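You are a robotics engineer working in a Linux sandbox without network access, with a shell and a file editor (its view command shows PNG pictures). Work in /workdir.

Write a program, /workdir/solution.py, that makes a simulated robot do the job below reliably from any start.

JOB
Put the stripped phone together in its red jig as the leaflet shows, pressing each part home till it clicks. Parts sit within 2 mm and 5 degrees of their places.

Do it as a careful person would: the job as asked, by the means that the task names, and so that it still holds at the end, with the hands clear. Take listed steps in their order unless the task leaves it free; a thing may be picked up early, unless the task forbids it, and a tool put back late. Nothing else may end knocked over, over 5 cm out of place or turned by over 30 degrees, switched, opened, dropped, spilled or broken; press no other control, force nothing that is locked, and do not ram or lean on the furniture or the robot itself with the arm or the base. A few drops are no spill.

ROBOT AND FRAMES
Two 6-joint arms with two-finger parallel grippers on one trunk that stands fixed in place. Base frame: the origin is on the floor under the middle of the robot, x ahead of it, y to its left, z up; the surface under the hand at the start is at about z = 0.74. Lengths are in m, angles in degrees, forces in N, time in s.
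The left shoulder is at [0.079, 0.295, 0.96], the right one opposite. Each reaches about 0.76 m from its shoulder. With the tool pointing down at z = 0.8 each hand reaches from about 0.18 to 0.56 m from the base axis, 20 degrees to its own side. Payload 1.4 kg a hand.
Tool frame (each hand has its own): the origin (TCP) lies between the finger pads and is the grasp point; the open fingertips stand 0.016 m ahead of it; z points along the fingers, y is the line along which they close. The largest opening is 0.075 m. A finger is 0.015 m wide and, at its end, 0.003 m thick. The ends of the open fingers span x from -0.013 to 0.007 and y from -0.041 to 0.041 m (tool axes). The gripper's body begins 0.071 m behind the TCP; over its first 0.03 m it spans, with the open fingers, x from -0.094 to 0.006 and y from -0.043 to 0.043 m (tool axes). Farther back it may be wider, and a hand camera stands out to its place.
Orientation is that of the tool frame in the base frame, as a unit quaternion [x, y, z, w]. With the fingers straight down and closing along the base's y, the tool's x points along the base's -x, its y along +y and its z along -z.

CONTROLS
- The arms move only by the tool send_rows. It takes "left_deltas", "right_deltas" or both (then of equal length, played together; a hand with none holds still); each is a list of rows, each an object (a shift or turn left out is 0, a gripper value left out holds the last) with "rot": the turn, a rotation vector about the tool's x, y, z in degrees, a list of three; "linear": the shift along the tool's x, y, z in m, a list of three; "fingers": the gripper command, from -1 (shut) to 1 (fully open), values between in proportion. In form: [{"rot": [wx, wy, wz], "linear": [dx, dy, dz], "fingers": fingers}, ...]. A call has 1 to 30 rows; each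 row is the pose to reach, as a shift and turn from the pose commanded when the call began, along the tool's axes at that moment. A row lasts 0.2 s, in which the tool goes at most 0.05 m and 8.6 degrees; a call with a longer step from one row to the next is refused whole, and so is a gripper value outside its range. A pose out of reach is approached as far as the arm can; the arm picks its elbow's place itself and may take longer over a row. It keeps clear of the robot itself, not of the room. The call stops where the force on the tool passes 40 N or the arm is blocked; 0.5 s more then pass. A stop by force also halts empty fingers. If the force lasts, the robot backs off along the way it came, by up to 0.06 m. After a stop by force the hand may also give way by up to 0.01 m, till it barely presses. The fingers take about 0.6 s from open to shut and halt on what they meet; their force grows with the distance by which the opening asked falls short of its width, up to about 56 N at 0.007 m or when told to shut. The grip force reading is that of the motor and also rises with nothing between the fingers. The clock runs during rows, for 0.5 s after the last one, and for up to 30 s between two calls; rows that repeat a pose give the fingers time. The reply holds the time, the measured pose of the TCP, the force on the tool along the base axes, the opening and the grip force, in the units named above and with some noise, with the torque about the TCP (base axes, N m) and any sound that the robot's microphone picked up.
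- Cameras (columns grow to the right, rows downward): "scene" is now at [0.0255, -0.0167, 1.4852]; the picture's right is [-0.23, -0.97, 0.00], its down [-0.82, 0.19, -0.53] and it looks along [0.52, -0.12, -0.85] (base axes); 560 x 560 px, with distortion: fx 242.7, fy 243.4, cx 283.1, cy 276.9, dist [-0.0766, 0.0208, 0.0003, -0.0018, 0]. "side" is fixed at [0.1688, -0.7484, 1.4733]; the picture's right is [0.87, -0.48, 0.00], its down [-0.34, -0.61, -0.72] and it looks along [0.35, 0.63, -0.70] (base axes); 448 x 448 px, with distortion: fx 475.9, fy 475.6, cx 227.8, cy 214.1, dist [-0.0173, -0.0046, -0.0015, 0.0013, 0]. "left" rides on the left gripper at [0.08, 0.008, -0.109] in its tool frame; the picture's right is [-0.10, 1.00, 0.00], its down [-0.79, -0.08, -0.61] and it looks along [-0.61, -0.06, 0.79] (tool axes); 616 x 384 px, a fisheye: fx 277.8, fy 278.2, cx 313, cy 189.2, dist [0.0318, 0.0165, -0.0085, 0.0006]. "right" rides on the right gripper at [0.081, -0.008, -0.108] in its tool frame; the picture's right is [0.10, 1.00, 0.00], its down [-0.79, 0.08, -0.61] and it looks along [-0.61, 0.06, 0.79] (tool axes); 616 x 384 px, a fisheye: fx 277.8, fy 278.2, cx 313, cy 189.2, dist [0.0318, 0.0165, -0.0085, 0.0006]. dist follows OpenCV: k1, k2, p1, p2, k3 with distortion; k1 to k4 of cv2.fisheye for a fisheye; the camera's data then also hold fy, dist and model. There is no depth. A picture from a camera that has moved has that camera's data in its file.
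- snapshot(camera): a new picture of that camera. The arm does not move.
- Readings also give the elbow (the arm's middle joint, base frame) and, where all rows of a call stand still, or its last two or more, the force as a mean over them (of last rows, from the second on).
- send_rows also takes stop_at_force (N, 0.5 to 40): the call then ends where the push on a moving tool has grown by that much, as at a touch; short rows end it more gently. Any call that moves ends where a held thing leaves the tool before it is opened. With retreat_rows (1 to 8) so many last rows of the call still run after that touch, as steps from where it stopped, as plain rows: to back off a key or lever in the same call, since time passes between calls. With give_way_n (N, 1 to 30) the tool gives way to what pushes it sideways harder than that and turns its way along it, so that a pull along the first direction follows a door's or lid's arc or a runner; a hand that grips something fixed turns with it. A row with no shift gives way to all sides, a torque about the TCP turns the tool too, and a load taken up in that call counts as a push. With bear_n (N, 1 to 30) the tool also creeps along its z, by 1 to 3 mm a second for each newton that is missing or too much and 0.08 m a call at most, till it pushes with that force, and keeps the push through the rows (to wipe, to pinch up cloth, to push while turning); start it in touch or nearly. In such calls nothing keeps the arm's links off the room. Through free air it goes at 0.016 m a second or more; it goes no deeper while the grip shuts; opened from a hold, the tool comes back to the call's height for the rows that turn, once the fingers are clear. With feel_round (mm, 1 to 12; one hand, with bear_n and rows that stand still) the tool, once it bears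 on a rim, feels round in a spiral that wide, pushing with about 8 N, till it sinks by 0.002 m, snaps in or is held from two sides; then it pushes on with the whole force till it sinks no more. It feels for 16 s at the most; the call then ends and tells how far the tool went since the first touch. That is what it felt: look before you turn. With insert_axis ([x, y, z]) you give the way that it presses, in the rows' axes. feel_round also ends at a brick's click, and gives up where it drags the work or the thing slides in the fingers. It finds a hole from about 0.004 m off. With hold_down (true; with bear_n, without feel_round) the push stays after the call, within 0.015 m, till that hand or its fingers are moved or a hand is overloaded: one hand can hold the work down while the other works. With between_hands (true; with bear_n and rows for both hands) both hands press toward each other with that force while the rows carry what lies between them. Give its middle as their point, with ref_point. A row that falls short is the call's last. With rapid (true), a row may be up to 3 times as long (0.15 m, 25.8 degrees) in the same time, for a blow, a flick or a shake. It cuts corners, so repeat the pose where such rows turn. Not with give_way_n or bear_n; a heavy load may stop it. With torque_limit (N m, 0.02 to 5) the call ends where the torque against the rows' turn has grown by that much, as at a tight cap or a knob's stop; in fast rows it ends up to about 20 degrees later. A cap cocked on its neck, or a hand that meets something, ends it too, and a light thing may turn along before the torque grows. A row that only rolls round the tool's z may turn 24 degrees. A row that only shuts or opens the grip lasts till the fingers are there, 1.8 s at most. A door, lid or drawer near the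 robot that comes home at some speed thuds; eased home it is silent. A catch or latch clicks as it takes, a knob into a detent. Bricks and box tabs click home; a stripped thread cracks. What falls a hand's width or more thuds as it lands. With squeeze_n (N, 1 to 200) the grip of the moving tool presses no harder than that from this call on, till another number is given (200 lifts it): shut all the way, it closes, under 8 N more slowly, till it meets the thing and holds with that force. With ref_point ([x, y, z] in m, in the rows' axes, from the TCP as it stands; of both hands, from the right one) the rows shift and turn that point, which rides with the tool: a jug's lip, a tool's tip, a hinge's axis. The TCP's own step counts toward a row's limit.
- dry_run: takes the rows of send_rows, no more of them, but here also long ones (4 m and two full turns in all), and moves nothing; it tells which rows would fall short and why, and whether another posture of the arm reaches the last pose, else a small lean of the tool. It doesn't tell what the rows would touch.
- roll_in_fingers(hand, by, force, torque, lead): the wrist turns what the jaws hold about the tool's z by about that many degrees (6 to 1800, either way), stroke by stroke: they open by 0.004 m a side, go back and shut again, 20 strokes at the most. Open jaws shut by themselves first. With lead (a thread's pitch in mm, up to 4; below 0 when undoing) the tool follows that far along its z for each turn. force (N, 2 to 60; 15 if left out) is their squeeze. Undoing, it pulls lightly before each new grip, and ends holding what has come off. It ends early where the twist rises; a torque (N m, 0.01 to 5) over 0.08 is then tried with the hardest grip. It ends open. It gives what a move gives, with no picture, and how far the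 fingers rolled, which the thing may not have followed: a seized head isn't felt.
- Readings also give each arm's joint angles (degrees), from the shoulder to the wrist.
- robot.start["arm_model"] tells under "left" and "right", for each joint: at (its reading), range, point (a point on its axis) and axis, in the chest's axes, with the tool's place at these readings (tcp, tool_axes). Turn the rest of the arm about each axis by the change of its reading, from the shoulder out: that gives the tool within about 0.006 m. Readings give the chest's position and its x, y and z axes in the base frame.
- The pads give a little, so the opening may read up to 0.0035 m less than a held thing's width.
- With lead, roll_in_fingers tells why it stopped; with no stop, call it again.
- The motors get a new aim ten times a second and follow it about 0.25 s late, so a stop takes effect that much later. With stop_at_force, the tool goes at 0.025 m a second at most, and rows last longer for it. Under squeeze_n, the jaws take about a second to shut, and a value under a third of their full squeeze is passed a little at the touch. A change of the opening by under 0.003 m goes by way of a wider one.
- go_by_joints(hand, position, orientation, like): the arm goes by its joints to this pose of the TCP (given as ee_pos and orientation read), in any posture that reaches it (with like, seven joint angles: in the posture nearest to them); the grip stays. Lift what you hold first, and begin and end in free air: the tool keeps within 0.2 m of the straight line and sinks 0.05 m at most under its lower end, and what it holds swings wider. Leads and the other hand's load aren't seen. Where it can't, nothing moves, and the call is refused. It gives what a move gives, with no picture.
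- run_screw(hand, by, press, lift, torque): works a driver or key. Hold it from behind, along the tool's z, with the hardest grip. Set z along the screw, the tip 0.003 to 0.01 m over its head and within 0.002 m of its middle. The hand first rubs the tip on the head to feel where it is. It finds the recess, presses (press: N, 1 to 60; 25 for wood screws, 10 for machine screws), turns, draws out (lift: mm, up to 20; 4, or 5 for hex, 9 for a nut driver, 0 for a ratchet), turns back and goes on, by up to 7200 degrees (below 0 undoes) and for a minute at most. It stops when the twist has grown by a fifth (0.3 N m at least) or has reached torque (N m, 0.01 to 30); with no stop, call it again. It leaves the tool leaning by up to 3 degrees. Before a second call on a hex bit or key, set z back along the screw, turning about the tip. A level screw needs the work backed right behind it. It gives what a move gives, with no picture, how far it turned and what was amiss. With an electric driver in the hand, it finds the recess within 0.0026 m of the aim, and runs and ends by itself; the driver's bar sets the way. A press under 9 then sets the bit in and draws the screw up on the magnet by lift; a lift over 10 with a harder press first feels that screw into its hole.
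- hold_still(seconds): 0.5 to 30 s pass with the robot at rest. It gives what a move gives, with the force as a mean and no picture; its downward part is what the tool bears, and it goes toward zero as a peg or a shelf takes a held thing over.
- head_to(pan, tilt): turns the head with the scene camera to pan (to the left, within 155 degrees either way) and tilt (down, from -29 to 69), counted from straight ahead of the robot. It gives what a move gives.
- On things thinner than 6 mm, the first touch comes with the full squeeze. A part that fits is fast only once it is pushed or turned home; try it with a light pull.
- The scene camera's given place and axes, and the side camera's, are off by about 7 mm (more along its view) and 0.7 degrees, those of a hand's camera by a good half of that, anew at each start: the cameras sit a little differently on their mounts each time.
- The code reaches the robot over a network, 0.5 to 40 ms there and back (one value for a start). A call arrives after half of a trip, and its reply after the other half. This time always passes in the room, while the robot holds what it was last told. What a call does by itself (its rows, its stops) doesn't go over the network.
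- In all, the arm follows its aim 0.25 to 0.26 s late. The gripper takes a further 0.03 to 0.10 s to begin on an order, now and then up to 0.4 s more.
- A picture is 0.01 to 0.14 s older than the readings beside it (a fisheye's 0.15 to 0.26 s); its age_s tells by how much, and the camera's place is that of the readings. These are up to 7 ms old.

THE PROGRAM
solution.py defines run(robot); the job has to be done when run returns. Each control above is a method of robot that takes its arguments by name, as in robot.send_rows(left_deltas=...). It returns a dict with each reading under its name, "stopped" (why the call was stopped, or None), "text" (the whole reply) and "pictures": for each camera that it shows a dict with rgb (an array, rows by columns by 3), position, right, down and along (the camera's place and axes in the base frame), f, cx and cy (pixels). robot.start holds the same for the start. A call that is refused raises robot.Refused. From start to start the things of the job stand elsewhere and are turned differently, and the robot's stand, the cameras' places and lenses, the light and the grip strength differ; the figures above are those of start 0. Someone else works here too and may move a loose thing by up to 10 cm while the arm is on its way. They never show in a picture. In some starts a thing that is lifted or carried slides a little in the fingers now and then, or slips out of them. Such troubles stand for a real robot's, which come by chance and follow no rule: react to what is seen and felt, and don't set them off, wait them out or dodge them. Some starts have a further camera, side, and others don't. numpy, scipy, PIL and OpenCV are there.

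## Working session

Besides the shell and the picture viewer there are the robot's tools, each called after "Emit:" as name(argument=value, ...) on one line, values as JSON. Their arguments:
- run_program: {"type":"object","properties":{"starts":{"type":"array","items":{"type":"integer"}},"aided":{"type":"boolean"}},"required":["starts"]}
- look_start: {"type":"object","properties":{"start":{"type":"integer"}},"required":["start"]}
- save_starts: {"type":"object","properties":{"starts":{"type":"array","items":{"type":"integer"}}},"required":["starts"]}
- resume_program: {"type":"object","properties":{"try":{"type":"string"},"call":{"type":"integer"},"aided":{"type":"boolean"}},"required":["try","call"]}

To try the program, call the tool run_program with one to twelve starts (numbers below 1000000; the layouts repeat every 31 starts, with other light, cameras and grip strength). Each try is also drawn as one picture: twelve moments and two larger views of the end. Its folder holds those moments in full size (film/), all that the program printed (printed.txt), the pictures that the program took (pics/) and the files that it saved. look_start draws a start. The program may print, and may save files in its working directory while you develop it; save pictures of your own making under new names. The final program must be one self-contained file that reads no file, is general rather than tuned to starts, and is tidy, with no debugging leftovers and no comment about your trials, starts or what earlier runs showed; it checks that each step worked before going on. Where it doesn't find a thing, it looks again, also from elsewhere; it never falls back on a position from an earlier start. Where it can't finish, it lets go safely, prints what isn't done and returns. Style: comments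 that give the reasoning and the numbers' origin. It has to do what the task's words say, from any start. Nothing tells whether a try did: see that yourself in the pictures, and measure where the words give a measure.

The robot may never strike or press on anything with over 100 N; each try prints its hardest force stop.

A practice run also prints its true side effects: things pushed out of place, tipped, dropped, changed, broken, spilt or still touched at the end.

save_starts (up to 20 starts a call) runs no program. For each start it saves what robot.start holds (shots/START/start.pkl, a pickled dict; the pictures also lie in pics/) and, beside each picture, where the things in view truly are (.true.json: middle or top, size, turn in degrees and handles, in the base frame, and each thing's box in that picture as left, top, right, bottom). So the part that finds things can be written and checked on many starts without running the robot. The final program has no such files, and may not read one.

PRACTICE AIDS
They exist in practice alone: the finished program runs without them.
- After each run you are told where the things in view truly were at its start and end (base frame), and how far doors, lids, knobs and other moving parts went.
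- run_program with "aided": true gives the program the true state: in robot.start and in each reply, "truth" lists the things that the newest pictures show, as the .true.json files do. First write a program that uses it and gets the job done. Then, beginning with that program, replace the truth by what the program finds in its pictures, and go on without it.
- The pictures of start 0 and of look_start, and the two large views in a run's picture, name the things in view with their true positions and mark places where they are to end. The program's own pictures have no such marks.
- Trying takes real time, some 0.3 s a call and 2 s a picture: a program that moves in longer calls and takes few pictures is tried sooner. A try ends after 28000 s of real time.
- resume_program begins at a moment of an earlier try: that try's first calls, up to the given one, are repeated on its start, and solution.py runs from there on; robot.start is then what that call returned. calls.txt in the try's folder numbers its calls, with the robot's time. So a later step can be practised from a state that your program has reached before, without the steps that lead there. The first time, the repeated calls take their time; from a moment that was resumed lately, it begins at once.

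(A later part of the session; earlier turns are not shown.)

```bash
cd /workdir; ls; wc -l src/*.py dev/*; cat src/a_geo.py src/b_view.py
```

```text
dev
ds
pics
runs
shots
solution.py
src
start0
tr.py
    83 src/a_geo.py
   241 src/b_view.py
    52 src/c_fingers.py
   101 src/d_things.py
    76 src/e_plate.py
   118 src/f_arm.py
   221 src/g_hand.py
   449 src/h_job.py
    21 dev/D.py
    44 dev/L.py
    36 dev/b1.py
    26 dev/b2.py
    38 dev/base0.py
    77 dev/base1.py
    12 dev/crop.py
    23 dev/ds.py
    27 dev/e1.py
    20 dev/e2.py
    17 dev/e3.py
    39 dev/e4.py
    16 dev/e5.py
    20 dev/e6.py
     9 dev/e7.py
    54 dev/f1.py
    19 dev/f2.py
    13 dev/j1.py
    63 dev/j2.py
    29 dev/k2.py
    40 dev/kin.py
    10 dev/kinfit.py
    23 dev/lay.py
     1 dev/mk.sh
    13 dev/mont.py
     8 dev/p1.py
    19 dev/p2.py
    37 dev/p3.py
    32 dev/p4.py
    63 dev/p5.py
    14 dev/p6.py
    23 dev/p7.py
    13 dev/p8.py
    18 dev/p9.py
    28 dev/plan.py
    34 dev/r1.py
    21 dev/reach.py
    25 dev/rp.py
    28 dev/s1.py
    13 dev/show.py
     8 dev/t1.py
    15 dev/t2.py
    16 dev/t3.py
    62 dev/vis.py
    37 dev/wrap.py
  2545 total
import cv2
import numpy as np
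from scipy.ndimage import gaussian_filter1d
from scipy.spatial.transform import Rotation
from scipy.special import ndtr

# ---------------------------------------------------------------- geometry

TABLE = 740.0                       # height of the bench, from the task sheet
DOWN = np.diag([-1.0, 1.0, -1.0])   # tool axes with the fingers straight down
DEG = np.pi / 180
norm = np.linalg.norm


def turn(axis, angle):
    """Rotation about base axis 0, 1 or 2."""
    c, s = np.cos(angle * DEG), np.sin(angle * DEG)
    i, j = (axis + 1) % 3, (axis + 2) % 3
    R = np.eye(3)
    R[i, i], R[i, j], R[j, i], R[j, j] = c, -s, s, c
    return R


def pose(R=None, p=(0, 0, 0)):
    T = np.eye(4)
    if R is not None:
        T[:3, :3] = R
    T[:3, 3] = p
    return T


def flat(x, y, z, yaw=0.0):
    """Pose of something that lies level."""
    return pose(turn(2, yaw), (x, y, z))


def inv(T):
    return pose(T[:3, :3].T, -T[:3, :3].T @ T[:3, 3])


def carry(T, points):
    return np.asarray(points, float) @ T[:3, :3].T + T[:3, 3]


def step(x):
    """Pose from a shift and a rotation vector."""
    return pose(Rotation.from_rotvec(np.asarray(x[3:], float) * DEG).as_matrix(), x[:3])


def unstep(T):
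    return np.r_[T[:3, 3], Rotation.from_matrix(T[:3, :3]).as_rotvec() / DEG]


def shifted(T, x=0.0, y=0.0, z=0.0):
    return pose(p=(x, y, z)) @ T


def yaw_of(T):
    return np.arctan2(T[1, 0], T[0, 0]) / DEG


def wrap(angle, period=360.0):
    return (angle + period / 2) % period - period / 2


def slopes(f, x, h=1e-3):
    """Jacobian of f at x by forward differences."""
    f0 = f(x)
    return np.stack([(f(x + h * e) - f0) / h for e in np.eye(len(x))], -1)


def outline(a, b, r=0.0, x=0.0, y=0.0):
    """Corners of an a by b rectangle round (x, y), rounded with radius r."""
    n = 5 if r else 1
    t = (np.arange(4)[:, None] + (np.arange(n) + 0.5) / n).ravel() * np.pi / 2
    d = np.c_[np.cos(t), np.sin(t)]
    return np.sign(d) * (a / 2 - r, b / 2 - r) + 1.008 * r * d + (x, y)


def at_height(xy, *heights):
    return np.vstack([np.c_[xy, np.full(len(xy), float(z))] for z in heights])


# ---------------------------------------------------------------- pictures

class View:
    """One picture and its lens."""
    ray_tables = {}

    def __init__(self, picture):
        self.rgb = cv2.GaussianBlur(picture["rgb"].astype(np.float32), (0, 0), 0.5)
        self.focal = np.array([picture["f"], picture.get("fy", picture["f"])])
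        self.centre = np.array([picture["cx"], picture["cy"]])
        self.dist = list(picture.get("dist", [0.0] * 5))
        self.fisheye = picture.get("model") == "fisheye"
        u, _, v = np.linalg.svd(np.c_[picture["right"], picture["down"], picture["along"]])
        self.told = pose(u @ v, 1000 * np.array(picture["position"]))
        self.grey = np.full(3, 140.0)
        self.free = np.ones(self.rgb.shape[:2], np.float32)
        if self.fisheye:
            # The lens goes dark beyond about 65 degrees from its axis.
            self.free[self.rays()[..., 2] < np.cos(63 * DEG)] = 0

    def project(self, P):
        k = self.dist
        if self.fisheye:
            r = np.hypot(P[..., 0], P[..., 1]) + 1e-9
            t = np.minimum(np.arctan2(r, P[..., 2]), 1.5)
            xy = P[..., :2] * (t * np.polyval(k[::-1] + [1], t * t) / r)[..., None]
        else:
            a, b = (P[..., i] / np.maximum(P[..., 2], 1.0) for i in (0, 1))
            r2 = np.minimum(a * a + b * b, 4.0)
            s = 1 + r2 * (k[0] + r2 * (k[1] + r2 * k[4]))
            xy = np.stack([a * s + 2 * k[2] * a * b + k[3] * (r2 + 2 * a * a),
                           b * s + 2 * k[3] * a * b + k[2] * (r2 + 2 * b * b)], -1)
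        return xy * self.focal + self.centre

    def rays(self):
        """Unit ray of each pixel of a fisheye."""
        key = (*self.focal, *self.centre, *self.dist)
        if key not in View.ray_tables:
            h, w = self.rgb.shape[:2]
            xy = (np.dstack(np.meshgrid(np.arange(w), np.arange(h))) - self.centre) / self.focal
            t = d = norm(xy, axis=-1) + 1e-9
            for _ in range(10):
                t = d / np.polyval(self.dist[::-1] + [1], t * t)
            View.ray_tables[key] = np.dstack([xy * (np.sin(t) / d)[..., None], np.cos(t)])
        return View.ray_tables[key]

    def sample(self, uv):
        """Colours at a two-dimensional array of pixels, and which of them are in sight."""
        u, v = uv[..., 0].astype(np.float32), uv[..., 1].astype(np.float32)
        return (cv2.remap(self.rgb, u, v, cv2.INTER_LINEAR),
                cv2.remap(self.free, u, v, cv2.INTER_LINEAR) > 0.99)

    def from_above(self, T, half, pitch):
        """The plane z = 0 of frame T (in the camera's frame) as a map with rows along y."""
        n = 2 * int(half / pitch) + 1
        x, y = np.meshgrid(*[(np.arange(2 * n) - n + 0.5) * pitch / 2] * 2)
        colour, free = self.sample(self.project(carry(T, np.dstack([x, y, 0 * x]))))
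        return (cv2.resize(colour, (n, n), interpolation=cv2.INTER_AREA),
                free.reshape(n, 2, n, 2).all((1, 3)))

    def hide(self, points, margin):
        """Leave out what a convex body (camera's frame) covers."""
        cover = np.zeros(self.free.shape, np.uint8)
        ring = np.round(16 * self.project(along_edges(silhouette(points), 8))).astype(np.int32)
        cv2.fillPoly(cover, [ring], 1, shift=4)
        cv2.polylines(cover, [ring], True, 1, 2 * margin, shift=4)
        self.free = self.free * (1 - cover)


def silhouette(points):
    """The corners, in order, on the outline of a convex body as seen from the origin."""
    mid = points.mean(0) / norm(points.mean(0))
    across = np.cross(mid, np.eye(3)[np.argmin(abs(mid))])
    plane = points @ np.c_[across, np.cross(mid, across)] / np.maximum(points @ mid, 1.0)[:, None]
    return points[cv2.convexHull(plane.astype(np.float32), returnPoints=False)[:, 0]]


def along_edges(corners, n):
    t = np.arange(n)[None, :, None] / n
    return (corners[:, None] * (1 - t) + np.roll(corners, -1, 0)[:, None] * t).reshape(-1, 3)


def outside_by(rays, points):
    """Angle by which each ray misses a convex body; the nearest edge's normal and distance."""
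    a = silhouette(points)
    edge = np.roll(a, -1, 0) - a
    n = np.cross(a, edge)
    size = norm(n, axis=1) + 1e-12
    n /= (size * -np.sign(np.sum(n @ a.mean(0))))[:, None]
    miss = rays @ n.T
    k = miss.argmax(-1)
    depth = size[k] / (norm(np.cross(rays, edge[k]), axis=-1) + 1e-9)
    return np.take_along_axis(miss, k[..., None], -1)[..., 0], n[k], depth


class Match:
    """Compares a picture with convex faces that are painted one over the other.

    Light, gloss and background are hardly known, so the picture is cut into small tiles, and
    within each tile every face may take nearly whatever colour suits best. What counts then is
    where the blurred borders between the faces lie.
    """
    TILE = 10

    def __init__(self, view, faces, T, blur):
        self.faces, self.blur = faces, blur / view.focal[0]
        rings = [along_edges(silhouette(carry(T, f)), 8 + int(np.ptp(f) / 2)) for f in faces]
        uv = view.project(np.vstack(rings))
        h, w = view.free.shape
        uv = uv[(uv > 0).all(1) & (uv < (w - 1, h - 1)).all(1)].astype(int)
        uv = uv[view.free[uv[:, 1], uv[:, 0]] > 0]
        corner = np.unique(uv // self.TILE, axis=0) * self.TILE
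        # The tiles overlap, so that a border near a tile's rim still has both its sides.
        v, u = np.mgrid[-2:self.TILE + 2, -2:self.TILE + 2].reshape(2, -1)
        u, v = np.clip(corner[:, :1] + u, 0, w - 1), np.clip(corner[:, 1:] + v, 0, h - 1)
        self.rays, self.colour = view.rays()[v, u], view.rgb[v, u].astype(float)
        near = np.min([abs(outside_by(self.rays, carry(T, f))[0]) for f in faces], 0)
        self.use = view.free[v, u] * (near < (2 * blur + 1.5) / view.focal[0])

    def compare(self, T, usual, trust):
        """Residuals, their slopes for a step of T, and each face's area and colour in each tile.

        The background comes first, then the faces. Their usual colours count like so many
        pixels as trust says.
        """
        cover, slope = np.zeros(self.use.shape), np.zeros(self.use.shape + (6,))
        covers, changes = [cover], []
        for face in self.faces[::-1]:
            miss, n, depth = outside_by(self.rays, carry(T, face))
            own = ndtr(-miss / self.blur)
            rate = np.exp(-0.5 * (miss / self.blur) ** 2) / (2.507 * self.blur * depth)
            lever = (self.rays * depth[..., None] - T[:3, 3]) @ T[:3, :3]
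            n = n @ T[:3, :3]
            moved = rate[..., None] * np.concatenate([n, np.cross(lever, n) * DEG], -1)
            slope = np.where((own > cover)[..., None], moved, slope)
            cover = np.maximum(own, cover)
            covers.append(cover)
            changes.append(slope)
        use = self.use[..., None]
        share = np.diff(np.stack(covers + [np.ones_like(cover)], -1), axis=-1)[..., ::-1] * use
        across = share.transpose(0, 2, 1)
        solve = np.linalg.solve(across @ share + np.diag(trust), across)
        rest = self.colour * use - share @ usual
        colours = usual + solve @ rest
        J = np.einsum("tpkd,tkc->tpcd", np.stack(changes[::-1], 2), np.diff(colours, axis=1),
                      optimize=True).reshape(self.use.shape + (18,)) * use
        J = (J - share @ (solve @ J)).reshape(self.use.shape + (3, 6))
        return self.colour * use - share @ colours, J, share.sum(1), colours


def fit_faces(view, faces, paints, T0, spread, blurs=(2.0, 1.3, 0.9)):
    """Pose of the faces in the camera's frame, near T0 within the given spreads, and its spreads.

    Paints are in per cent of the bench's grey; None stands for a face of unknown colour.
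    """
    prior = np.diag(1 / np.square(spread))
    paints = [None] + list(paints)
    trust = np.array([0.02 if paint is None else 1.5 for paint in paints])
    usual = told = np.array([paint or (70, 70, 70) for paint in paints]) * view.grey / 100
    T, H = T0, prior
    for blur in blurs:
        match = Match(view, faces, T, blur)
        for _ in range(5 if match.use.any() else 0):
            r, J, area, colours = match.compare(T, usual, trust)
            usual = (np.einsum("tk,tkc->kc", area, colours) + 10 * told) / (area.sum(0) + 10)[:, None]
            # A tile weighs by how well it fits; its errors go together over some 24 numbers.
            noise = np.sqrt(24 * (np.square(r).sum((1, 2)) / (3 * match.use.sum(1) + 1) + 6))
            J = (J / noise[:, None, None, None]).reshape(-1, 6)
            H = J.T @ J + prior
            x = np.linalg.solve(H, J.T @ (r / noise[:, None, None]).ravel() - prior @ unstep(inv(T0) @ T))
            T = T @ step(x)
            if norm(x[:3]) < 0.03 * blur and norm(x[3:]) < 0.1 * blur:
                break
    return T, np.sqrt(np.diag(np.linalg.inv(H)))


def vivid(colour):
    """Colours, given as shares of the bench's grey, with their tint stressed and black lifted."""
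    mean = colour.mean(-1, keepdims=True)
    return (mean + TINT * (colour - mean) + LIFT).astype(np.float32)


TINT, LIFT, WIDTH, POWER = 2.0, 0.1, 0.35, 0.5


def search(view, thing, T, half, turns=180.0):
    """Where the thing's top view fits best, up to half mm and turns degrees from pose T.

    Gives the pose (camera's frame) and a score from 0 to 1 for colours and edges together.
    """
    pitch = max(0.5, thing.radius / 40, half / 150)
    n = int(thing.radius / pitch) + 3
    top = T @ pose(p=(0, 0, thing.top))
    colour, free = view.from_above(top, half + (n + 1) * pitch, pitch)
    soft = cv2.GaussianBlur(np.log(colour / view.grey + 0.25), (0, 0), 0.8)
    gx, gy = (cv2.Sobel(soft, -1, *d) / 8 for d in ((1, 0), (0, 1)))
    free = cv2.erode(free.astype(np.float32), np.ones((3, 3)))
    # Edge directions with their angle doubled, so that it doesn't matter which side is lighter.
    edge = np.square(gx + 1j * gy).sum(-1) * free / ((gx * gx + gy * gy).sum(-1) + 0.002)
    edge = np.dstack([edge.real, edge.imag])
    colour = vivid(colour / view.grey) * free[..., None]
    power = np.square(colour).sum(-1)
    paints = vivid(np.array([(0, 0, 0)] + [piece.paint or (0, 0, 0) for piece in thing.pieces]) / 100)
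    painted = np.array([False] + [piece.paint is not None for piece in thing.pieces])
    eye = inv(top)[:3, 3]
    blur = max(0.5, 1.1 * norm(eye) / view.focal[0] / pitch)

    def correlate(image, kernel):
        return cv2.matchTemplate(image.astype(np.float32), kernel.astype(np.float32), cv2.TM_CCORR)
    turns, best = min(turns, thing.symmetry / 2), (T, 0.0)
    count = int(np.ceil(turns * DEG * thing.radius / pitch / 1.5))
    for yaw in np.linspace(-turns, turns, 2 * count + 1):
        label, lines = np.zeros((2 * n + 1, 2 * n + 1), np.uint8), np.zeros((2 * n + 1, 2 * n + 1), complex)
        for k, piece in enumerate(thing.pieces):
            ring = piece.outline @ turn(2, yaw)[:2, :2].T - eye[:2] / eye[2] * (piece.high - thing.top)
            ring = ring / pitch + n
            cv2.fillPoly(label, [np.round(16 * ring).astype(np.int32)], k + 1, shift=4)
            for a, b in zip(ring, np.roll(ring, -1, 0)):
                u, v = np.round(np.linspace(a, b, int(norm(b - a)) + 2)).astype(int).T
                lines[v, u] = -(complex(*(b - a)) / (norm(b - a) + 1e-9)) ** 2
        known = cv2.GaussianBlur(1.0 * painted[label], (0, 0), blur) + 1e-6
        model = cv2.GaussianBlur(paints[label] * painted[label, None], (0, 0), blur) / known[..., None]
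        # Small pieces count nearly like large ones; where unknown colours bleed in, little counts.
        weight = known ** 4 * painted[label] / np.sqrt(np.bincount(label.ravel())[label] + 20)
        own = weight * np.square(model).sum(-1)
        both, full = correlate(colour, model * weight[..., None]), correlate(free, own) + 1e-6
        # The hand's shadow takes up to half of the light.
        shade = np.clip(both / full, 0.45, 1.4)
        misfit = (correlate(power, weight) / full - 2 * shade * both / full) / shade ** 2 + 1
        edges = correlate(edge, np.dstack([lines.real, lines.imag]))
        # What is hidden doesn't count, unless it is most of the thing.
        edges = edges / np.maximum(correlate(free, abs(lines)), 0.4 * abs(lines).sum())
        score = (np.exp(-0.5 * np.maximum(misfit, 0) / WIDTH ** 2) * np.maximum(edges, 0) ** POWER
                 * np.minimum(full / (0.5 * own.sum()), 1))
        v, u = np.unravel_index(score.argmax(), score.shape)
        if score[v, u] > best[1]:
            x, y = (np.array([u, v]) - len(score) // 2) * pitch
            best = T @ flat(x, y, 0, yaw), float(score[v, u])
    return best
```

```bash
cd /workdir; cat src/c_fingers.py src/d_things.py src/e_plate.py
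```

```text
# ---------------------------------------------------------------- the gripper in its camera

# Sections of a finger in the tool's frame, measured from its outline in the hand camera:
# (z, x of the camera's side, x of the far side, thickness).
TIP = [(16.0, 6.2, -4.3, 2.7), (-4.0, 6.7, -24.0, 6.0)]
SHANK = [(-4.0, 6.7, -24.0, 6.0), (-40.0, 7.0, -61.0, 20.0), (-58.0, 7.0, -75.0, 23.0)]
TIP_END = np.array([1.0, 0.0, 16.0])


def fingers(sections, opening):
    return [np.array([(x, side * (opening / 2 + 0.28 + t), z)
                      for z, near, far, thick in sections for x in (near, far) for t in (0, thick)])
            for side in (-1, 1)]


def hide_gripper(view, tool, opening):
    for body, margin in ((TIP, 2), (SHANK, 3)):
        for finger in fingers(body, opening):
            view.hide(carry(tool, finger), margin)
    for width, z in ((opening + 50, -62), (110, -69)):
        view.hide(carry(tool, at_height(outline(101, width, x=-43), z, -90)), 3)


def find_fingertips(view, tool, opening):
    """The tool's frame in the camera's, from the dark open fingertips; None if they don't show."""
    light = np.log(view.rgb.sum(-1) + 30)
    tips = fingers(TIP, opening)
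    corners = np.array([(6.2, side * (opening / 2 + 1.5), 16.0) for side in (-1, 1)])
    seen = []
    for tip, corner in zip(tips, corners):
        # The mount's error moves a tip by up to 25 pixels.
        u, v = np.round(view.project(carry(tool, corner))).astype(int)
        shape = 1.0 * (outside_by(view.rays()[v - 8:v + 19, u - 16:u + 17], carry(tool, tip))[0] > 0)
        score = cv2.matchTemplate(light[v - 38:v + 49, u - 46:u + 47], shape.astype(np.float32),
                                  cv2.TM_CCOEFF_NORMED)
        _, best, _, (du, dv) = cv2.minMaxLoc(score)
        if best < 0.7:
            return None
        seen += [u + du - 30, v + dv - 30]

    def where(x):
        return view.project(carry(tool, corners + x)).ravel()
    shift = np.linalg.lstsq(slopes(where, np.zeros(3)), seen - where(np.zeros(3)), rcond=None)[0]
    tool = tool @ pose(p=shift)
    whole = view.free.copy()
    for finger in fingers([(z + 3, near, far, thick + 12) for z, near, far, thick in SHANK], opening - 12):
        view.hide(carry(tool, finger), 1)
    tool, spread = fit_faces(view, tips, [None, None], tool, [5, 5, 5, 0.3, 0.1, 0.3])
    view.free = whole
    return tool if spread[:3].max() < 0.5 else None


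# ---------------------------------------------------------------- the things

class Piece:
    """A rounded block of a thing, from height low to high; a mere marking if these are equal."""

    def __init__(self, paint, size, low, high, at=(0, 0), r=0.0):
        self.paint, self.size, self.low, self.high = paint, size, low, high
        self.outline = outline(*size, r, *at)


def disc(paint, across, low, high, at=(0, 0)):
    return Piece(paint, (across, across), low, high, at, across / 2)


class Thing:
    """Pieces from the bottom up, round an origin under the middle of the first."""

    def __init__(self, name, pieces, symmetry=360):
        self.name, self.pieces, self.symmetry = name, pieces, symmetry
        self.size, self.top = np.array(pieces[0].size, float), pieces[0].high
        self.height = max(piece.high for piece in pieces)
        self.radius = norm(pieces[0].outline, axis=1).max()
        self.faces, self.paints = [], []
        for piece in pieces:
            if piece.low < piece.high:
                self.faces.append(at_height(piece.outline, piece.low, piece.high))
                self.paints.append(None)
            self.faces.append(at_height(piece.outline, piece.high))
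            self.paints.append(piece.paint)


class Part(Thing):
    def __init__(self, name, slot, seat, across, pieces, symmetry=360, tips=-1.5, proud=2.0, push=(0, 0)):
        super().__init__(name, pieces, symmetry)
        self.slot, self.seat, self.across = flat(*slot, POSTS), flat(*seat), across
        self.tips, self.proud, self.push = tips, proud, flat(*push, 0)


class Plate(Thing):
    def __init__(self, name, pieces, foot, tint, edge, fall, lighter):
        super().__init__(name, pieces)
        self.foot, self.fall, self.lighter = foot, fall, lighter
        self.tint, self.edge = np.array(tint, float), np.array(edge, float)


POSTS, CHASSIS = 13.0, 12.0
SILVER, BLACK, DARK = (122, 121, 123), (32, 31, 32), (46, 45, 46)
MACRO = Part("macro camera", (62, -62), (-39.5, -17.7, 10), "xy", [
    Piece((115, 90, 38), (8.6, 8.6), 0, 3.4), disc((20, 20, 22), 6.2, 3.4, 4.6),
    disc((24, 34, 75), 3.0, 4.6, 4.6)], 90)
CAMERA = Part("main camera", (0, -62), (-55.2, -17.8, 10), "y", [
    Piece(SILVER, (11.5, 11.5), 0, 3.4), disc((40, 40, 42), 9.4, 3.4, 4.6), disc((26, 40, 85), 3.8, 4.6, 4.6)], 90)
BOARD = Part("main board", (-62, -8), (-44.2, 7.9, 10), "x", [
    Piece((48, 80, 54), (35.8, 33.8), 0, 1.6), Piece((42, 42, 40), (18.6, 20.7), 2.4, 2.4, (-5.7, 3.8)),
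    Piece(SILVER, (8.5, 11.6), 2.3, 2.3, (11.5, 9)), Piece(DARK, (4, 9.2), 2.3, 2.3, (14.4, -11.1))])
SHIELD = Part("copper shield", (62, 56), (-49.9, 11.7, 11.8), "xy", [
    Piece((118, 75, 45), (18, 20), 0, 2.2)], 180)
SPEAKER = Part("loudspeaker", (-62, 56), (53.3, 16.6, 10), "x", [
    Piece(DARK, (17.6, 16.8), 0, 4), Piece(SILVER, (13, 10), 4, 4), Piece(DARK, (9.6, 6.6), 4, 4)], 180)
CHARGER = Part("charging board", (62, -8), (53.2, -3.5, 10), "x", [
    Piece((42, 68, 112), (18, 18.8), 0, 1.6), Piece(DARK, (3.8, 8.9), 2.5, 2.5, (-5.3, 0.4)),
    Piece(SILVER, (6, 7.8), 1.6, 2.9, (5.6, 0))])
MOTOR = Part("vibration motor", (-62, -62), (53.3, -20.3, 10), "x", [
    disc((128, 120, 122), 9.9, 0, 2.7), disc((130, 45, 40), 7.3, 2.7, 2.7)], 0)
BATTERY = Part("battery", (-52, -92), (8.9, 0, 10), "y", [
    Piece((136, 130, 128), (65.4, 47.2), 0, 4.3, r=1.4), Piece((132, 99, 43), (5.1, 46), 4.3, 4.3, (-29.6, 0))],
    tips=1.0)
FLEX = Part("flex strip", (54, -92), (9, -3.2, 12.6), "y", [
    Piece((120, 68, 33), (82.8, 8.1), 1.7, 1.7), Piece((120, 95, 80), (4, 9), 1.7, 1.7, (-39.2, 0)),
    Piece((120, 95, 80), (4, 9), 1.7, 1.7, (39.2, 0))], 180, tips=0.0, proud=0.5)
COVER = Part("board cover", (0, 54), (-44.2, 0, 10), "y", [
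    Piece(BLACK, (37, 54.8), 0, 6, r=2.6), Piece(SILVER, (4.6, 4.6), 6, 6, (-10.9, 20.9)),
    Piece((40, 39, 40), (16.1, 12), 6, 6, (3.1, 7.9)), disc(None, 9.3, 6, 6, (-11.1, -17.9)),
    disc(None, 7, 6, 6, (4.8, -17.7))], tips=2.5)
FRAME = Part("inner frame", (0, -4), (0, 0, 10), "y", [
    Piece((107, 109, 113), (135.8, 61.9), 0, 6, r=7.4), Piece(None, (109.4, 57.2), 6, 6, (-10.9, 0), 4),
    Piece((135, 133, 130), (4.7, 4.7), 6, 6, (54.9, -20))], tips=2.5, push=(53, 0))
PANEL = Part("back panel", (0, 92), (0, 0, 16.5), "y", [
    Piece((83, 81, 84), (136, 62), 0, 1.0, r=7.4), disc(None, 8.7, 1, 1, (-56.1, -17.8)),
    disc(None, 6.7, 1, 1, (-40.2, -17.9))], tips=-1.2)
BEZEL = Part("lens bezel", (0, -8), (-48.2, -17.8, 17.5), "xy", [
    Piece((122, 124, 128), (30, 14.9), 0, 1.2, r=6.1), disc((17, 17, 21), 7.5, 1.5, 1.5, (-8, 0)),
    disc((17, 17, 21), 7.5, 1.5, 1.5, (8, 0))], 180)
ORDER = [MACRO, CAMERA, BOARD, SHIELD, SPEAKER, CHARGER, MOTOR, BATTERY, FLEX, COVER, FRAME, PANEL, BEZEL]
LARGE_PARTS = [BATTERY, FLEX, FRAME, PANEL]
HANDLE = Part("battery post", (-52, -92), (0, 0, 0), "xy", [Piece(None, (50, 32), -8.7, 0)], tips=-5.0)


def rest(name, size, parts):
    pieces = [Piece((114, 126, 133), size, 0, 4.3)]
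    pieces += [Piece(p.pieces[0].paint, p.size, 4.3, 4.3, p.slot[:2, 3]) for p in parts
               if p.radius > 10 and p is not FRAME]
    return Plate(name, pieces, 4.3, (-1, 0, 1), (-0.5, 0, 1), 0.147, 1.4)


SMALL = rest("small rest", (183.3, 189.3), [p for p in ORDER if p not in LARGE_PARTS])
LARGE = rest("large rest", (203.4, 261.3), LARGE_PARTS)
JIG = Plate("jig", [Piece((110, 48, 37), (180, 105.4), 0, 8), Piece((100, 101, 103), (136, 62), 8, 8, r=7.4),
                    Piece((42, 42, 44), (65.2, 47.4), 8, 8, (8.9, 0))], 0, (1, -1, 0), (1, -1, 0), 0.8, 0.66)


# ---------------------------------------------------------------- plates as landmarks

def find_edges(view, plate, T, reach):
    """Where the plate's rim crosses short lines across it: model points, pixels, their normals."""
    eye = inv(T)[:3, 3]
    points, outward = [], []
    for axis in (0, 1):
        for side in (-1, 1):
            run = np.arange(5, plate.size[1 - axis] - 4, 3.0) - plate.size[1 - axis] / 2
            P = np.zeros((len(run), 3))
            P[:, axis], P[:, 1 - axis] = side * plate.size[axis] / 2, run
            # On the sides that face the camera the colour ends at the plate's foot.
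            P[:, 2] = plate.foot if side * eye[axis] > plate.size[axis] / 2 else plate.top
            points.append(P)
            outward.append(np.tile(side * np.eye(3)[axis], (len(run), 1)))
    P, out = np.vstack(points), np.vstack(outward)
    uv = view.project(carry(T, P))
    along = view.project(carry(T, P + np.cross(out, (0, 0, 0.1)))) - uv
    along /= norm(along, axis=1, keepdims=True) + 1e-9
    n = along[:, ::-1] * (1, -1)
    n *= np.sign(np.sum(n * (view.project(carry(T, P + 0.1 * out)) - uv), 1))[:, None]
    s = np.arange(-reach - 3, reach + 7.1, 0.5)
    line = uv[:, None] + s[:, None] * n[:, None]
    taken = [view.sample(line + k * along[:, None]) for k in (-1, 0, 1)]
    colour, free = np.mean([t[0] for t in taken], 0), np.all([t[1] for t in taken], 0)
    # From 3 pixels inside to 7 outside, past the plate's side, the tint must fall to plain grey.
    light = colour.mean(-1) + 10
    tint = colour @ plate.tint / light
    inner, here, outer = np.s_[:, :-20], np.s_[:, 6:-14], np.s_[:, 20:]
    likely = (free[inner] & free[here] & free[outer]
              & (abs((tint[inner] - tint[outer]) / plate.fall - 1) < 0.55)
              & (abs(np.log(light[inner] / light[outer] / plate.lighter)) < 0.7))
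    steep = -gaussian_filter1d(colour @ plate.edge, 1.8, axis=1, order=1)[here]
    peak = np.pad((steep[:, 1:-1] >= steep[:, :-2]) & (steep[:, 1:-1] >= steep[:, 2:]), ((0, 0), (1, 1)))
    worth = steep * peak * likely / (plate.fall * light[inner])
    k, i = np.clip(worth.argmax(1), 1, steep.shape[1] - 2), np.arange(len(P))
    a, b, c = steep[i, k - 1], steep[i, k], steep[i, k + 1]
    place = s[k + 6] + 0.25 * (a - c) / np.minimum(a - 2 * b + c, -1e-9)
    good = worth[i, k] > 0.04
    return P[good], (uv + place[:, None] * n)[good], n[good], np.sum(free[:, 2 * reach] & free[:, 2 * reach + 20])


def fit_plate(view, plate, T0, prior, start=None):
    """Refines the plate's pose T0 in the camera's frame; prior is the covariance of a step from it.

    Gives the pose and its covariance, or None if the rim isn't where it should be.
    """
    weight = np.linalg.inv(prior)
    x = np.zeros(6) if start is None else unstep(inv(T0) @ start)
    for reach in (16, 10, 6, 3, 2):
        P, uv, n, in_sight = find_edges(view, plate, T0 @ step(x), reach)
        if len(P) < 20:
            return None

        def miss(x):
            return np.sum((view.project(carry(T0 @ step(x), P)) - uv) * n, 1)
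        J = slopes(miss, x)
        for scale in (0.5, 0.3, 0.2, 0.15, 0.15):
            r = miss(x)
            # Neighbouring points share their errors, so each counts as uncertain by 0.6 pixels.
            w = 1 / (1 + (r / (scale * reach)) ** 2) / max(0.6, 0.3 * reach) ** 2
            H = J.T @ (w[:, None] * J) + weight
            x = x - np.linalg.solve(H, J.T @ (w * r) + weight @ x)
    close = np.sum(abs(miss(x)) < 0.8)
    if close < max(20, 0.5 * in_sight):
        return None
    return T0 @ step(x), np.linalg.inv(H), close


def bench_grey(view, plate, T):
    """The colour of the bench round a plate, or None if too little of it shows."""
    ring = np.vstack([along_edges(at_height(outline(*(plate.size + gap)), 0), 40) for gap in (30, 60)])
    colour, free = view.sample(view.project(carry(T, ring))[None])
    return np.median(colour[free], 0) if free.sum() > 40 else None
```

```bash
cd /workdir; cat src/f_arm.py src/g_hand.py
```

```text
# ---------------------------------------------------------------- the arm's build

# From robot.start["arm_model"]. Joints: swing, shoulder, elbow, wrist pitch, wrist side, roll.
FOOT = {"left": np.array([60.0, 300.0, 960.0]), "right": np.array([60.0, -300.0, 960.0])}
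SHOULDER_OUT, UPPER, FORE, WRIST, ELBOW_BEND = 20.0, 264.0, 252.24, 74.0, 13.76
WRIST_TO_TCP = np.array([44.0, 0.0, 166.3])


def forward(hand, q):
    swing = turn(2, q[0])
    slants = np.array([q[1], q[1] + q[2] - ELBOW_BEND, q[1] + q[2] + q[3]]) * DEG
    links = np.array([UPPER, FORE, WRIST])
    wrist = FOOT[hand] + swing @ (SHOULDER_OUT + links @ np.sin(slants), 0, links @ np.cos(slants))
    R = swing @ turn(1, q[1] + q[2] + q[3]) @ turn(0, q[4]) @ turn(2, q[5])
    return pose(R, wrist + R @ WRIST_TO_TCP)


def inverse(hand, T):
    """Joint angles for a pose of the tool; where it is too far, the elbow comes out under 13.76."""
    wrist = T[:3, 3] - T[:3, :3] @ WRIST_TO_TCP - FOOT[hand]
    swing = np.arctan2(wrist[1], wrist[0]) / DEG
    R = turn(2, -swing) @ T[:3, :3]
    side = np.arcsin(-R[1, 2]) / DEG
    pitch = np.arctan2(R[0, 2], R[2, 2]) / DEG % 360
    roll = yaw_of((turn(1, pitch) @ turn(0, side)).T @ R)
    out = np.hypot(*wrist[:2]) - SHOULDER_OUT - WRIST * np.sin(pitch * DEG)
    up = wrist[2] - WRIST * np.cos(pitch * DEG)
    c = (out ** 2 + up ** 2 - UPPER ** 2 - FORE ** 2) / (2 * UPPER * FORE)
    bend = np.arccos(np.clip(c, -1, 1))
    shoulder = (np.arctan2(out, up) - np.arctan2(FORE * np.sin(bend), UPPER + FORE * np.cos(bend))) / DEG
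    elbow = bend / DEG + ELBOW_BEND - 100 * max(c - 1, 0)
    return np.array([swing, shoulder, elbow, pitch - shoulder - elbow, side, roll])


def lever_arms(hand, q):
    """How far the hand lies out from the shoulder, elbow and wrist, each as a share of its most."""
    fore = FORE * np.sin((q[1] + q[2] - ELBOW_BEND) * DEG)
    hand_out = 130 * np.sin((q[1] + q[2] + q[3]) * DEG)
    return np.array([(UPPER * np.sin(q[1] * DEG) + fore + hand_out) / 500,
                     (fore + hand_out) / 300, hand_out / 130])


class Reckoning:
    """Kalman filter for where the hands truly are, given their readings, and where the plates lie.

    For each arm it holds the zero errors of the joints, their sag under the hand's weight, an
    error of the tool's frame, and a part that is forgotten as the arm moves on (play in the gears
    and all that isn't modelled).
    """
    PLAY = np.array([0.15, 0.12, 0.12, 0.2, 0.25, 0.3])

    def __init__(self):
        arm = np.r_[[2.0] * 6, [1.0] * 3, [1.0] * 3, [0.5] * 3, self.PLAY]
        self.x = np.zeros(2 * len(arm))
        self.P = np.diag(np.tile(arm, 2) ** 2)
        self.slot = {"left": np.arange(len(arm)), "right": len(arm) + np.arange(len(arm))}
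        self.last = {}

    def put(self, name, T, spread):
        """Starts a plate anew at pose T, uncertain by so many mm and degrees."""
        if name not in self.slot:
            self.slot[name] = len(self.x) + np.arange(3)
            self.x, self.P = np.pad(self.x, (0, 3)), np.pad(self.P, (0, 3))
        i = self.slot[name]
        self.x[i] = T[0, 3], T[1, 3], yaw_of(T)
        self.P[i, :] = self.P[:, i] = 0
        self.P[i, i] = np.square([spread[0], spread[0], spread[1]])

    def loosen(self, name):
        """Allows for a loose plate having been nudged since it was last seen."""
        self.P[self.slot[name], self.slot[name]] += np.square([8.0, 8.0, 2.0])

    def place(self, name, x=None):
        px, py, yaw = (self.x if x is None else x)[self.slot[name]]
        return flat(px, py, TABLE, yaw)

    def kept(self, hand, q):
        return np.exp(-norm(q - self.last.get(hand, q)) / 40)

    def tool(self, hand, q, x=None):
        e = (self.x if x is None else x)[self.slot[hand]]
        sag = np.r_[0, e[6:9] * lever_arms(hand, q), 0, 0]
        return forward(hand, q + e[:6] + sag + self.kept(hand, q) * e[15:]) @ step(e[9:15])

    def joints(self, hand, T):
        """The readings with which the tool truly is at T."""
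        q = aim = inverse(hand, T)
        for _ in range(5):
            q = q + aim - inverse(hand, self.tool(hand, q))
        return q

    def move_on(self, hand, q):
        i, kept = self.slot[hand][15:], self.kept(hand, q)
        self.x[i] *= kept
        self.P[i, :] *= kept
        self.P[:, i] *= kept
        self.P[i, i] += (1.1 - kept ** 2) * self.PLAY ** 2
        self.last[hand] = q

    def expect(self, hand, name):
        """The plate's pose in the tool's frame, and the slopes of a step from it."""
        def seen(x):
            return inv(self.tool(hand, self.last[hand], x)) @ self.place(name, x)
        T = seen(self.x)
        return T, slopes(lambda x: unstep(inv(T) @ seen(x)), self.x)

    def learn(self, hand, name, seen, covariance):
        """Takes in a fit that had this filter's expectation as its prior."""
        _, H = self.expect(hand, name)
        prior = H @ self.P @ H.T
        gain = self.P @ H.T @ np.linalg.inv(prior)
        for _ in range(4):
            now = inv(self.tool(hand, self.last[hand])) @ self.place(name)
            self.x = self.x + gain @ unstep(inv(now) @ seen)
        self.P = self.P - gain @ (prior - covariance) @ gain.T
        self.P = (self.P + self.P.T) / 2


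# ---------------------------------------------------------------- moving a hand

class Setback(Exception):
    """A step didn't work; it may be tried again."""


class Lost(Setback):
    """A part isn't where it was thought to be."""


def upright(heading, lean=0.0):
    """Tool axes: fingers down, camera behind the heading, tips leaning forward."""
    return turn(2, heading) @ turn(1, -lean) @ DOWN


def leeway(q):
    """Degrees left before a joint's stop, or before the arm is too straight to be steered."""
    return min(q[2] - 25, 140 - q[2], 84 - abs(q[3]), 84 - abs(q[4]), 114 - abs(q[5]))


class Hand:
    # Friction holds each joint until its aim is this far off (degrees, measured by slow steps).
    STICK = np.array([0.3, 1.3, 1.2, 0.9, 0.7, 0.7])
    # Every arrival ends with the joints turning slowly this way, as they do when the hand sinks.
    # Friction and play are then the same each time, and the joints trail their aims by about LAG.
    WAY = np.array([1.0, 1.0, 1.0, -1.0, 1.0, 1.0])
    RUN_UP = np.array([0.5, 0.2, 0.9, 1.0, 1.1, 1.0])
    # N m for each degree between aim and reading, measured by pressing on the jig.
    STIFFNESS = np.array([80, 80, 80, 10, 10, 10]) * DEG
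    LAG = np.array([0.28, 0.77, 0.2, -0.15, 0.46, 0.38])

    def __init__(self, robot, name, reckoning):
        self.robot, self.name, self.reckoning = robot, name, reckoning
        self.clicks, self.held, self.grey = 0, None, np.full(3, 140.0)
        self.take(robot.start)
        self.aim, self.lag, self.arrivals = self.read, self.LAG, 0
        view = View(robot.start["pictures"][name])
        self.in_camera, self.calibrated = inv(view.told) @ self.read, False
        self.calibrate(view)

    def calibrate(self, view):
        found = find_fingertips(view, self.in_camera, self.opening)
        if found is not None:
            self.in_camera, self.calibrated = found, True

    def listen(self, reply):
        """A part that goes home snaps; one that comes out again pops."""
        heard = reply.get("heard") or ""
        self.clicks += heard.count("snap") - heard.count("pop")

    def take(self, reply):
        self.listen(reply)
        self.reply = reply
        self.read = pose(Rotation.from_quat(reply[self.name + "_orientation"]).as_matrix(),
                         1000 * np.array(reply[self.name + "_ee_pos"]))
        self.q = inverse(self.name, self.read)
        self.opening = 1000 * reply[self.name + "_grip_width"]
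        self.force = np.array(reply[self.name + "_force"])

    def tip(self):
        return carry(self.tool(), TIP_END)

    def tool(self):
        return self.reckoning.tool(self.name, self.q)

    def camera(self):
        return self.tool() @ inv(self.in_camera)

    def joints(self, T):
        return self.reckoning.joints(self.name, T)

    def reset(self, T):
        """Goes to a pose by the joints, after which the commanded pose is known exactly."""
        self.take(self.robot.go_by_joints(
            hand=self.name, position=list(T[:3, 3] / 1000),
            orientation=list(Rotation.from_matrix(T[:3, :3]).as_quat())))
        self.aim = T
        if self.reply["stopped"]:
            self.aim = self.read
            raise Setback(f"the {self.name} arm stopped on its way")

    def start_afresh(self):
        """Rises clear of the work from wherever a stop has left the hand."""
        self.send(self.rise(max(TABLE + 55 - self.tip()[2], 10)))
        self.reset(self.aim)

    def send(self, path, opening=None, **how):
        """Plays one row for each set of joint angles."""
        aims = [self.aim]
        for q in path:
            start, x = aims[-1], unstep(inv(aims[-1]) @ forward(self.name, q))
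            n = int(max(norm(x[:3]) / 48, norm(x[3:]) / 8.3)) + 1
            aims += [start @ step(x * (k + 1) / n) for k in range(n)]
        for first in range(1, len(aims), 30):
            rows = []
            for aim in aims[first:first + 30]:
                x = unstep(inv(self.aim) @ aim)
                rows.append({"linear": list(x[:3] / 1000), "rot": list(x[3:])})
                if opening is not None:
                    rows[-1]["fingers"] = float(np.clip(opening / 37.5 - 1, -1, 1))
            self.take(self.robot.send_rows(**{self.name + "_deltas": rows}, **how))
            self.aim = aim
            if self.reply["stopped"] or "out of reach" in self.reply["text"]:
                self.aim = self.read
                raise Setback(f"the {self.name} arm stopped: {self.reply['stopped'] or 'out of reach'}")

    def aimed(self):
        return inverse(self.name, self.aim)

    def grip(self, opening, rows=2, press=0.0, **how):
        """Moves the fingers, with the joints aimed where they are so that the jolt doesn't shift them."""
        self.send([self.q + (self.lag + self.load((0, 0, -press)) if press else 0)] * rows, opening, **how)

    def rise(self, by, rows=3):
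        """Rows that lift the hand straight up from where it is."""
        up = self.joints(shifted(self.tool(), z=by))
        up[2] = max(up[2], min(self.q[2], 25))
        up += 0.5 * self.STICK * np.clip(up - self.q, -1, 1)
        return list(np.linspace(self.aimed(), up, max(rows, int(by / 25) + 1) + 1)[1:])

    def swing(self, start, end):
        """Rows from one set of joint angles to another, eased, and never below the lower end."""
        def tip(q):
            return carry(self.reckoning.tool(self.name, q), TIP_END)
        twist = norm(unstep(inv(forward(self.name, start)) @ forward(self.name, end))[3:])
        far = max(norm(tip(end) - tip(start)) / 25, norm(end - start) / 5, twist / 4.8)
        n = int(np.ceil(max(far, 1.3 * np.sqrt(far))))
        path = []
        for t in 0.5 - 0.5 * np.cos(np.arange(1, n + 1) * np.pi / n):
            q = start + t * (end - start)
            for _ in range(2):
                low = tip(start)[2] + t * (tip(end)[2] - tip(start)[2]) - tip(q)[2]
                q[1] += low / (tip(q + np.eye(6)[1])[2] - tip(q)[2])
            path.append(q)
        return path

    def arrive(self, T, over=0.0, press=0.0, opening=None):
        """Comes down on the true pose T, always in the same way.

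        On the way there the tips keep so high over the bench; at the end they press so hard.
        """
        def lacking(T):
            return TABLE + over - carry(T, TIP_END)[2]
        q = self.joints(T)
        high = self.joints(shifted(T, z=6)) + self.lag - self.WAY * self.RUN_UP
        back = high - 2 * self.WAY * self.STICK
        path = self.rise(lacking(self.tool())) if lacking(self.tool()) > 5 else [self.aimed()]
        if lacking(T) > 25:
            path += self.swing(path[-1], self.joints(shifted(T, z=lacking(T))))
        path = path + self.swing(path[-1], back) if over or abs(back - path[-1]).max() > 6 else [back]
        path += [back] + list(np.linspace(high - 0.6 * self.WAY * self.STICK, q + self.lag, 6))
        if press:
            path += [q + self.lag + self.load((0, 0, -k * press), q) for k in (0.3, 0.65, 1)]
        self.send(path + path[-1:], opening)
        if not press:
            self.arrivals += 1
            self.lag = self.lag + np.clip(q - self.q, -1, 1) / min(self.arrivals + 1, 6)

    def load(self, force, q=None):
        """How far the joints' aims must lead for the tips to push with this force, and only so."""
        J = slopes(lambda q: carry(forward(self.name, q), TIP_END), self.q if q is None else q)
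        return J.T @ np.array(force, float) / (1000 * DEG * self.STIFFNESS)

    def look(self):
        """A picture without the gripper in it."""
        reply = self.robot.snapshot(camera=self.name)
        self.listen(reply)
        self.picture = reply["pictures"][self.name]
        view = View(self.picture)
        view.grey = self.grey
        if not self.calibrated and self.opening > 60:
            self.calibrate(view)
        hide_gripper(view, self.in_camera, self.opening)
        self.reckoning.move_on(self.name, self.q)
        return view

    def sight(self, view, plate):
        """Fits a plate in the picture and learns from it; says whether that worked."""
        T, H = self.reckoning.expect(self.name, plate.name)
        T, prior = self.in_camera @ T, H @ self.reckoning.P @ H.T
        fit = fit_plate(view, plate, T, prior)
        if fit is None:
            tries = [fit_plate(view, plate, T, prior, T @ flat(x, y, 0))
                     for x in (-16, 0, 16) for y in (-16, 0, 16) if x or y]
            fit = max(filter(None, tries), key=lambda f: f[2], default=None)
        if fit is not None:
            self.reckoning.learn(self.name, plate.name, inv(self.in_camera) @ fit[0], fit[1])
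            grey = bench_grey(view, plate, fit[0])
            view.grey = self.grey = self.grey if grey is None else grey
        return fit is not None


# ---------------------------------------------------------------- grips

class Grip:
    """A way to hold a level part: heading in its frame, lean, and a shift along the heading."""

    def __init__(self, part, heading, lean, along=0.0):
        self.part, self.heading, self.lean, self.along = part, heading, lean, along
        self.width = part.size[1 if heading % 180 == 0 else 0]
        R = upright(0, lean)
        # Leaning, the tips touch a thin part only near their lower corner.
        middle = R @ (TIP_END + (np.clip(lean / 4, -4, 4), 0, 0))
        lowest = min((R @ (x, 0, TIP_END[2]))[2] for x in TIP[0][1:3])
        self.tool = flat(0, 0, 0, heading) @ pose(R, (along - middle[0], 0, -lowest))

    def at(self, T, height=0.0):
        """The tool's pose with the tips' lowest corner so high over the underside of the part at T."""
        return shifted(T @ self.tool, z=height)

    def __repr__(self):
        return f"Grip({self.heading}, {self.lean}, {self.along})"


def grips(part, across):
    """All grips that close across the given axes of a part."""
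    for heading in [h for axis in across for h in {"y": (0, 180), "x": (90, -90)}[axis]]:
        spare = part.size[0 if heading % 180 == 0 else 1] / 2 - 12
        for along in [a for a in (0, -10, 10, -20, 20, -30, 30) if a == 0 or abs(a) <= spare]:
            for lean in range(-24, 37, 4):
                yield Grip(part, heading, lean, along)
```

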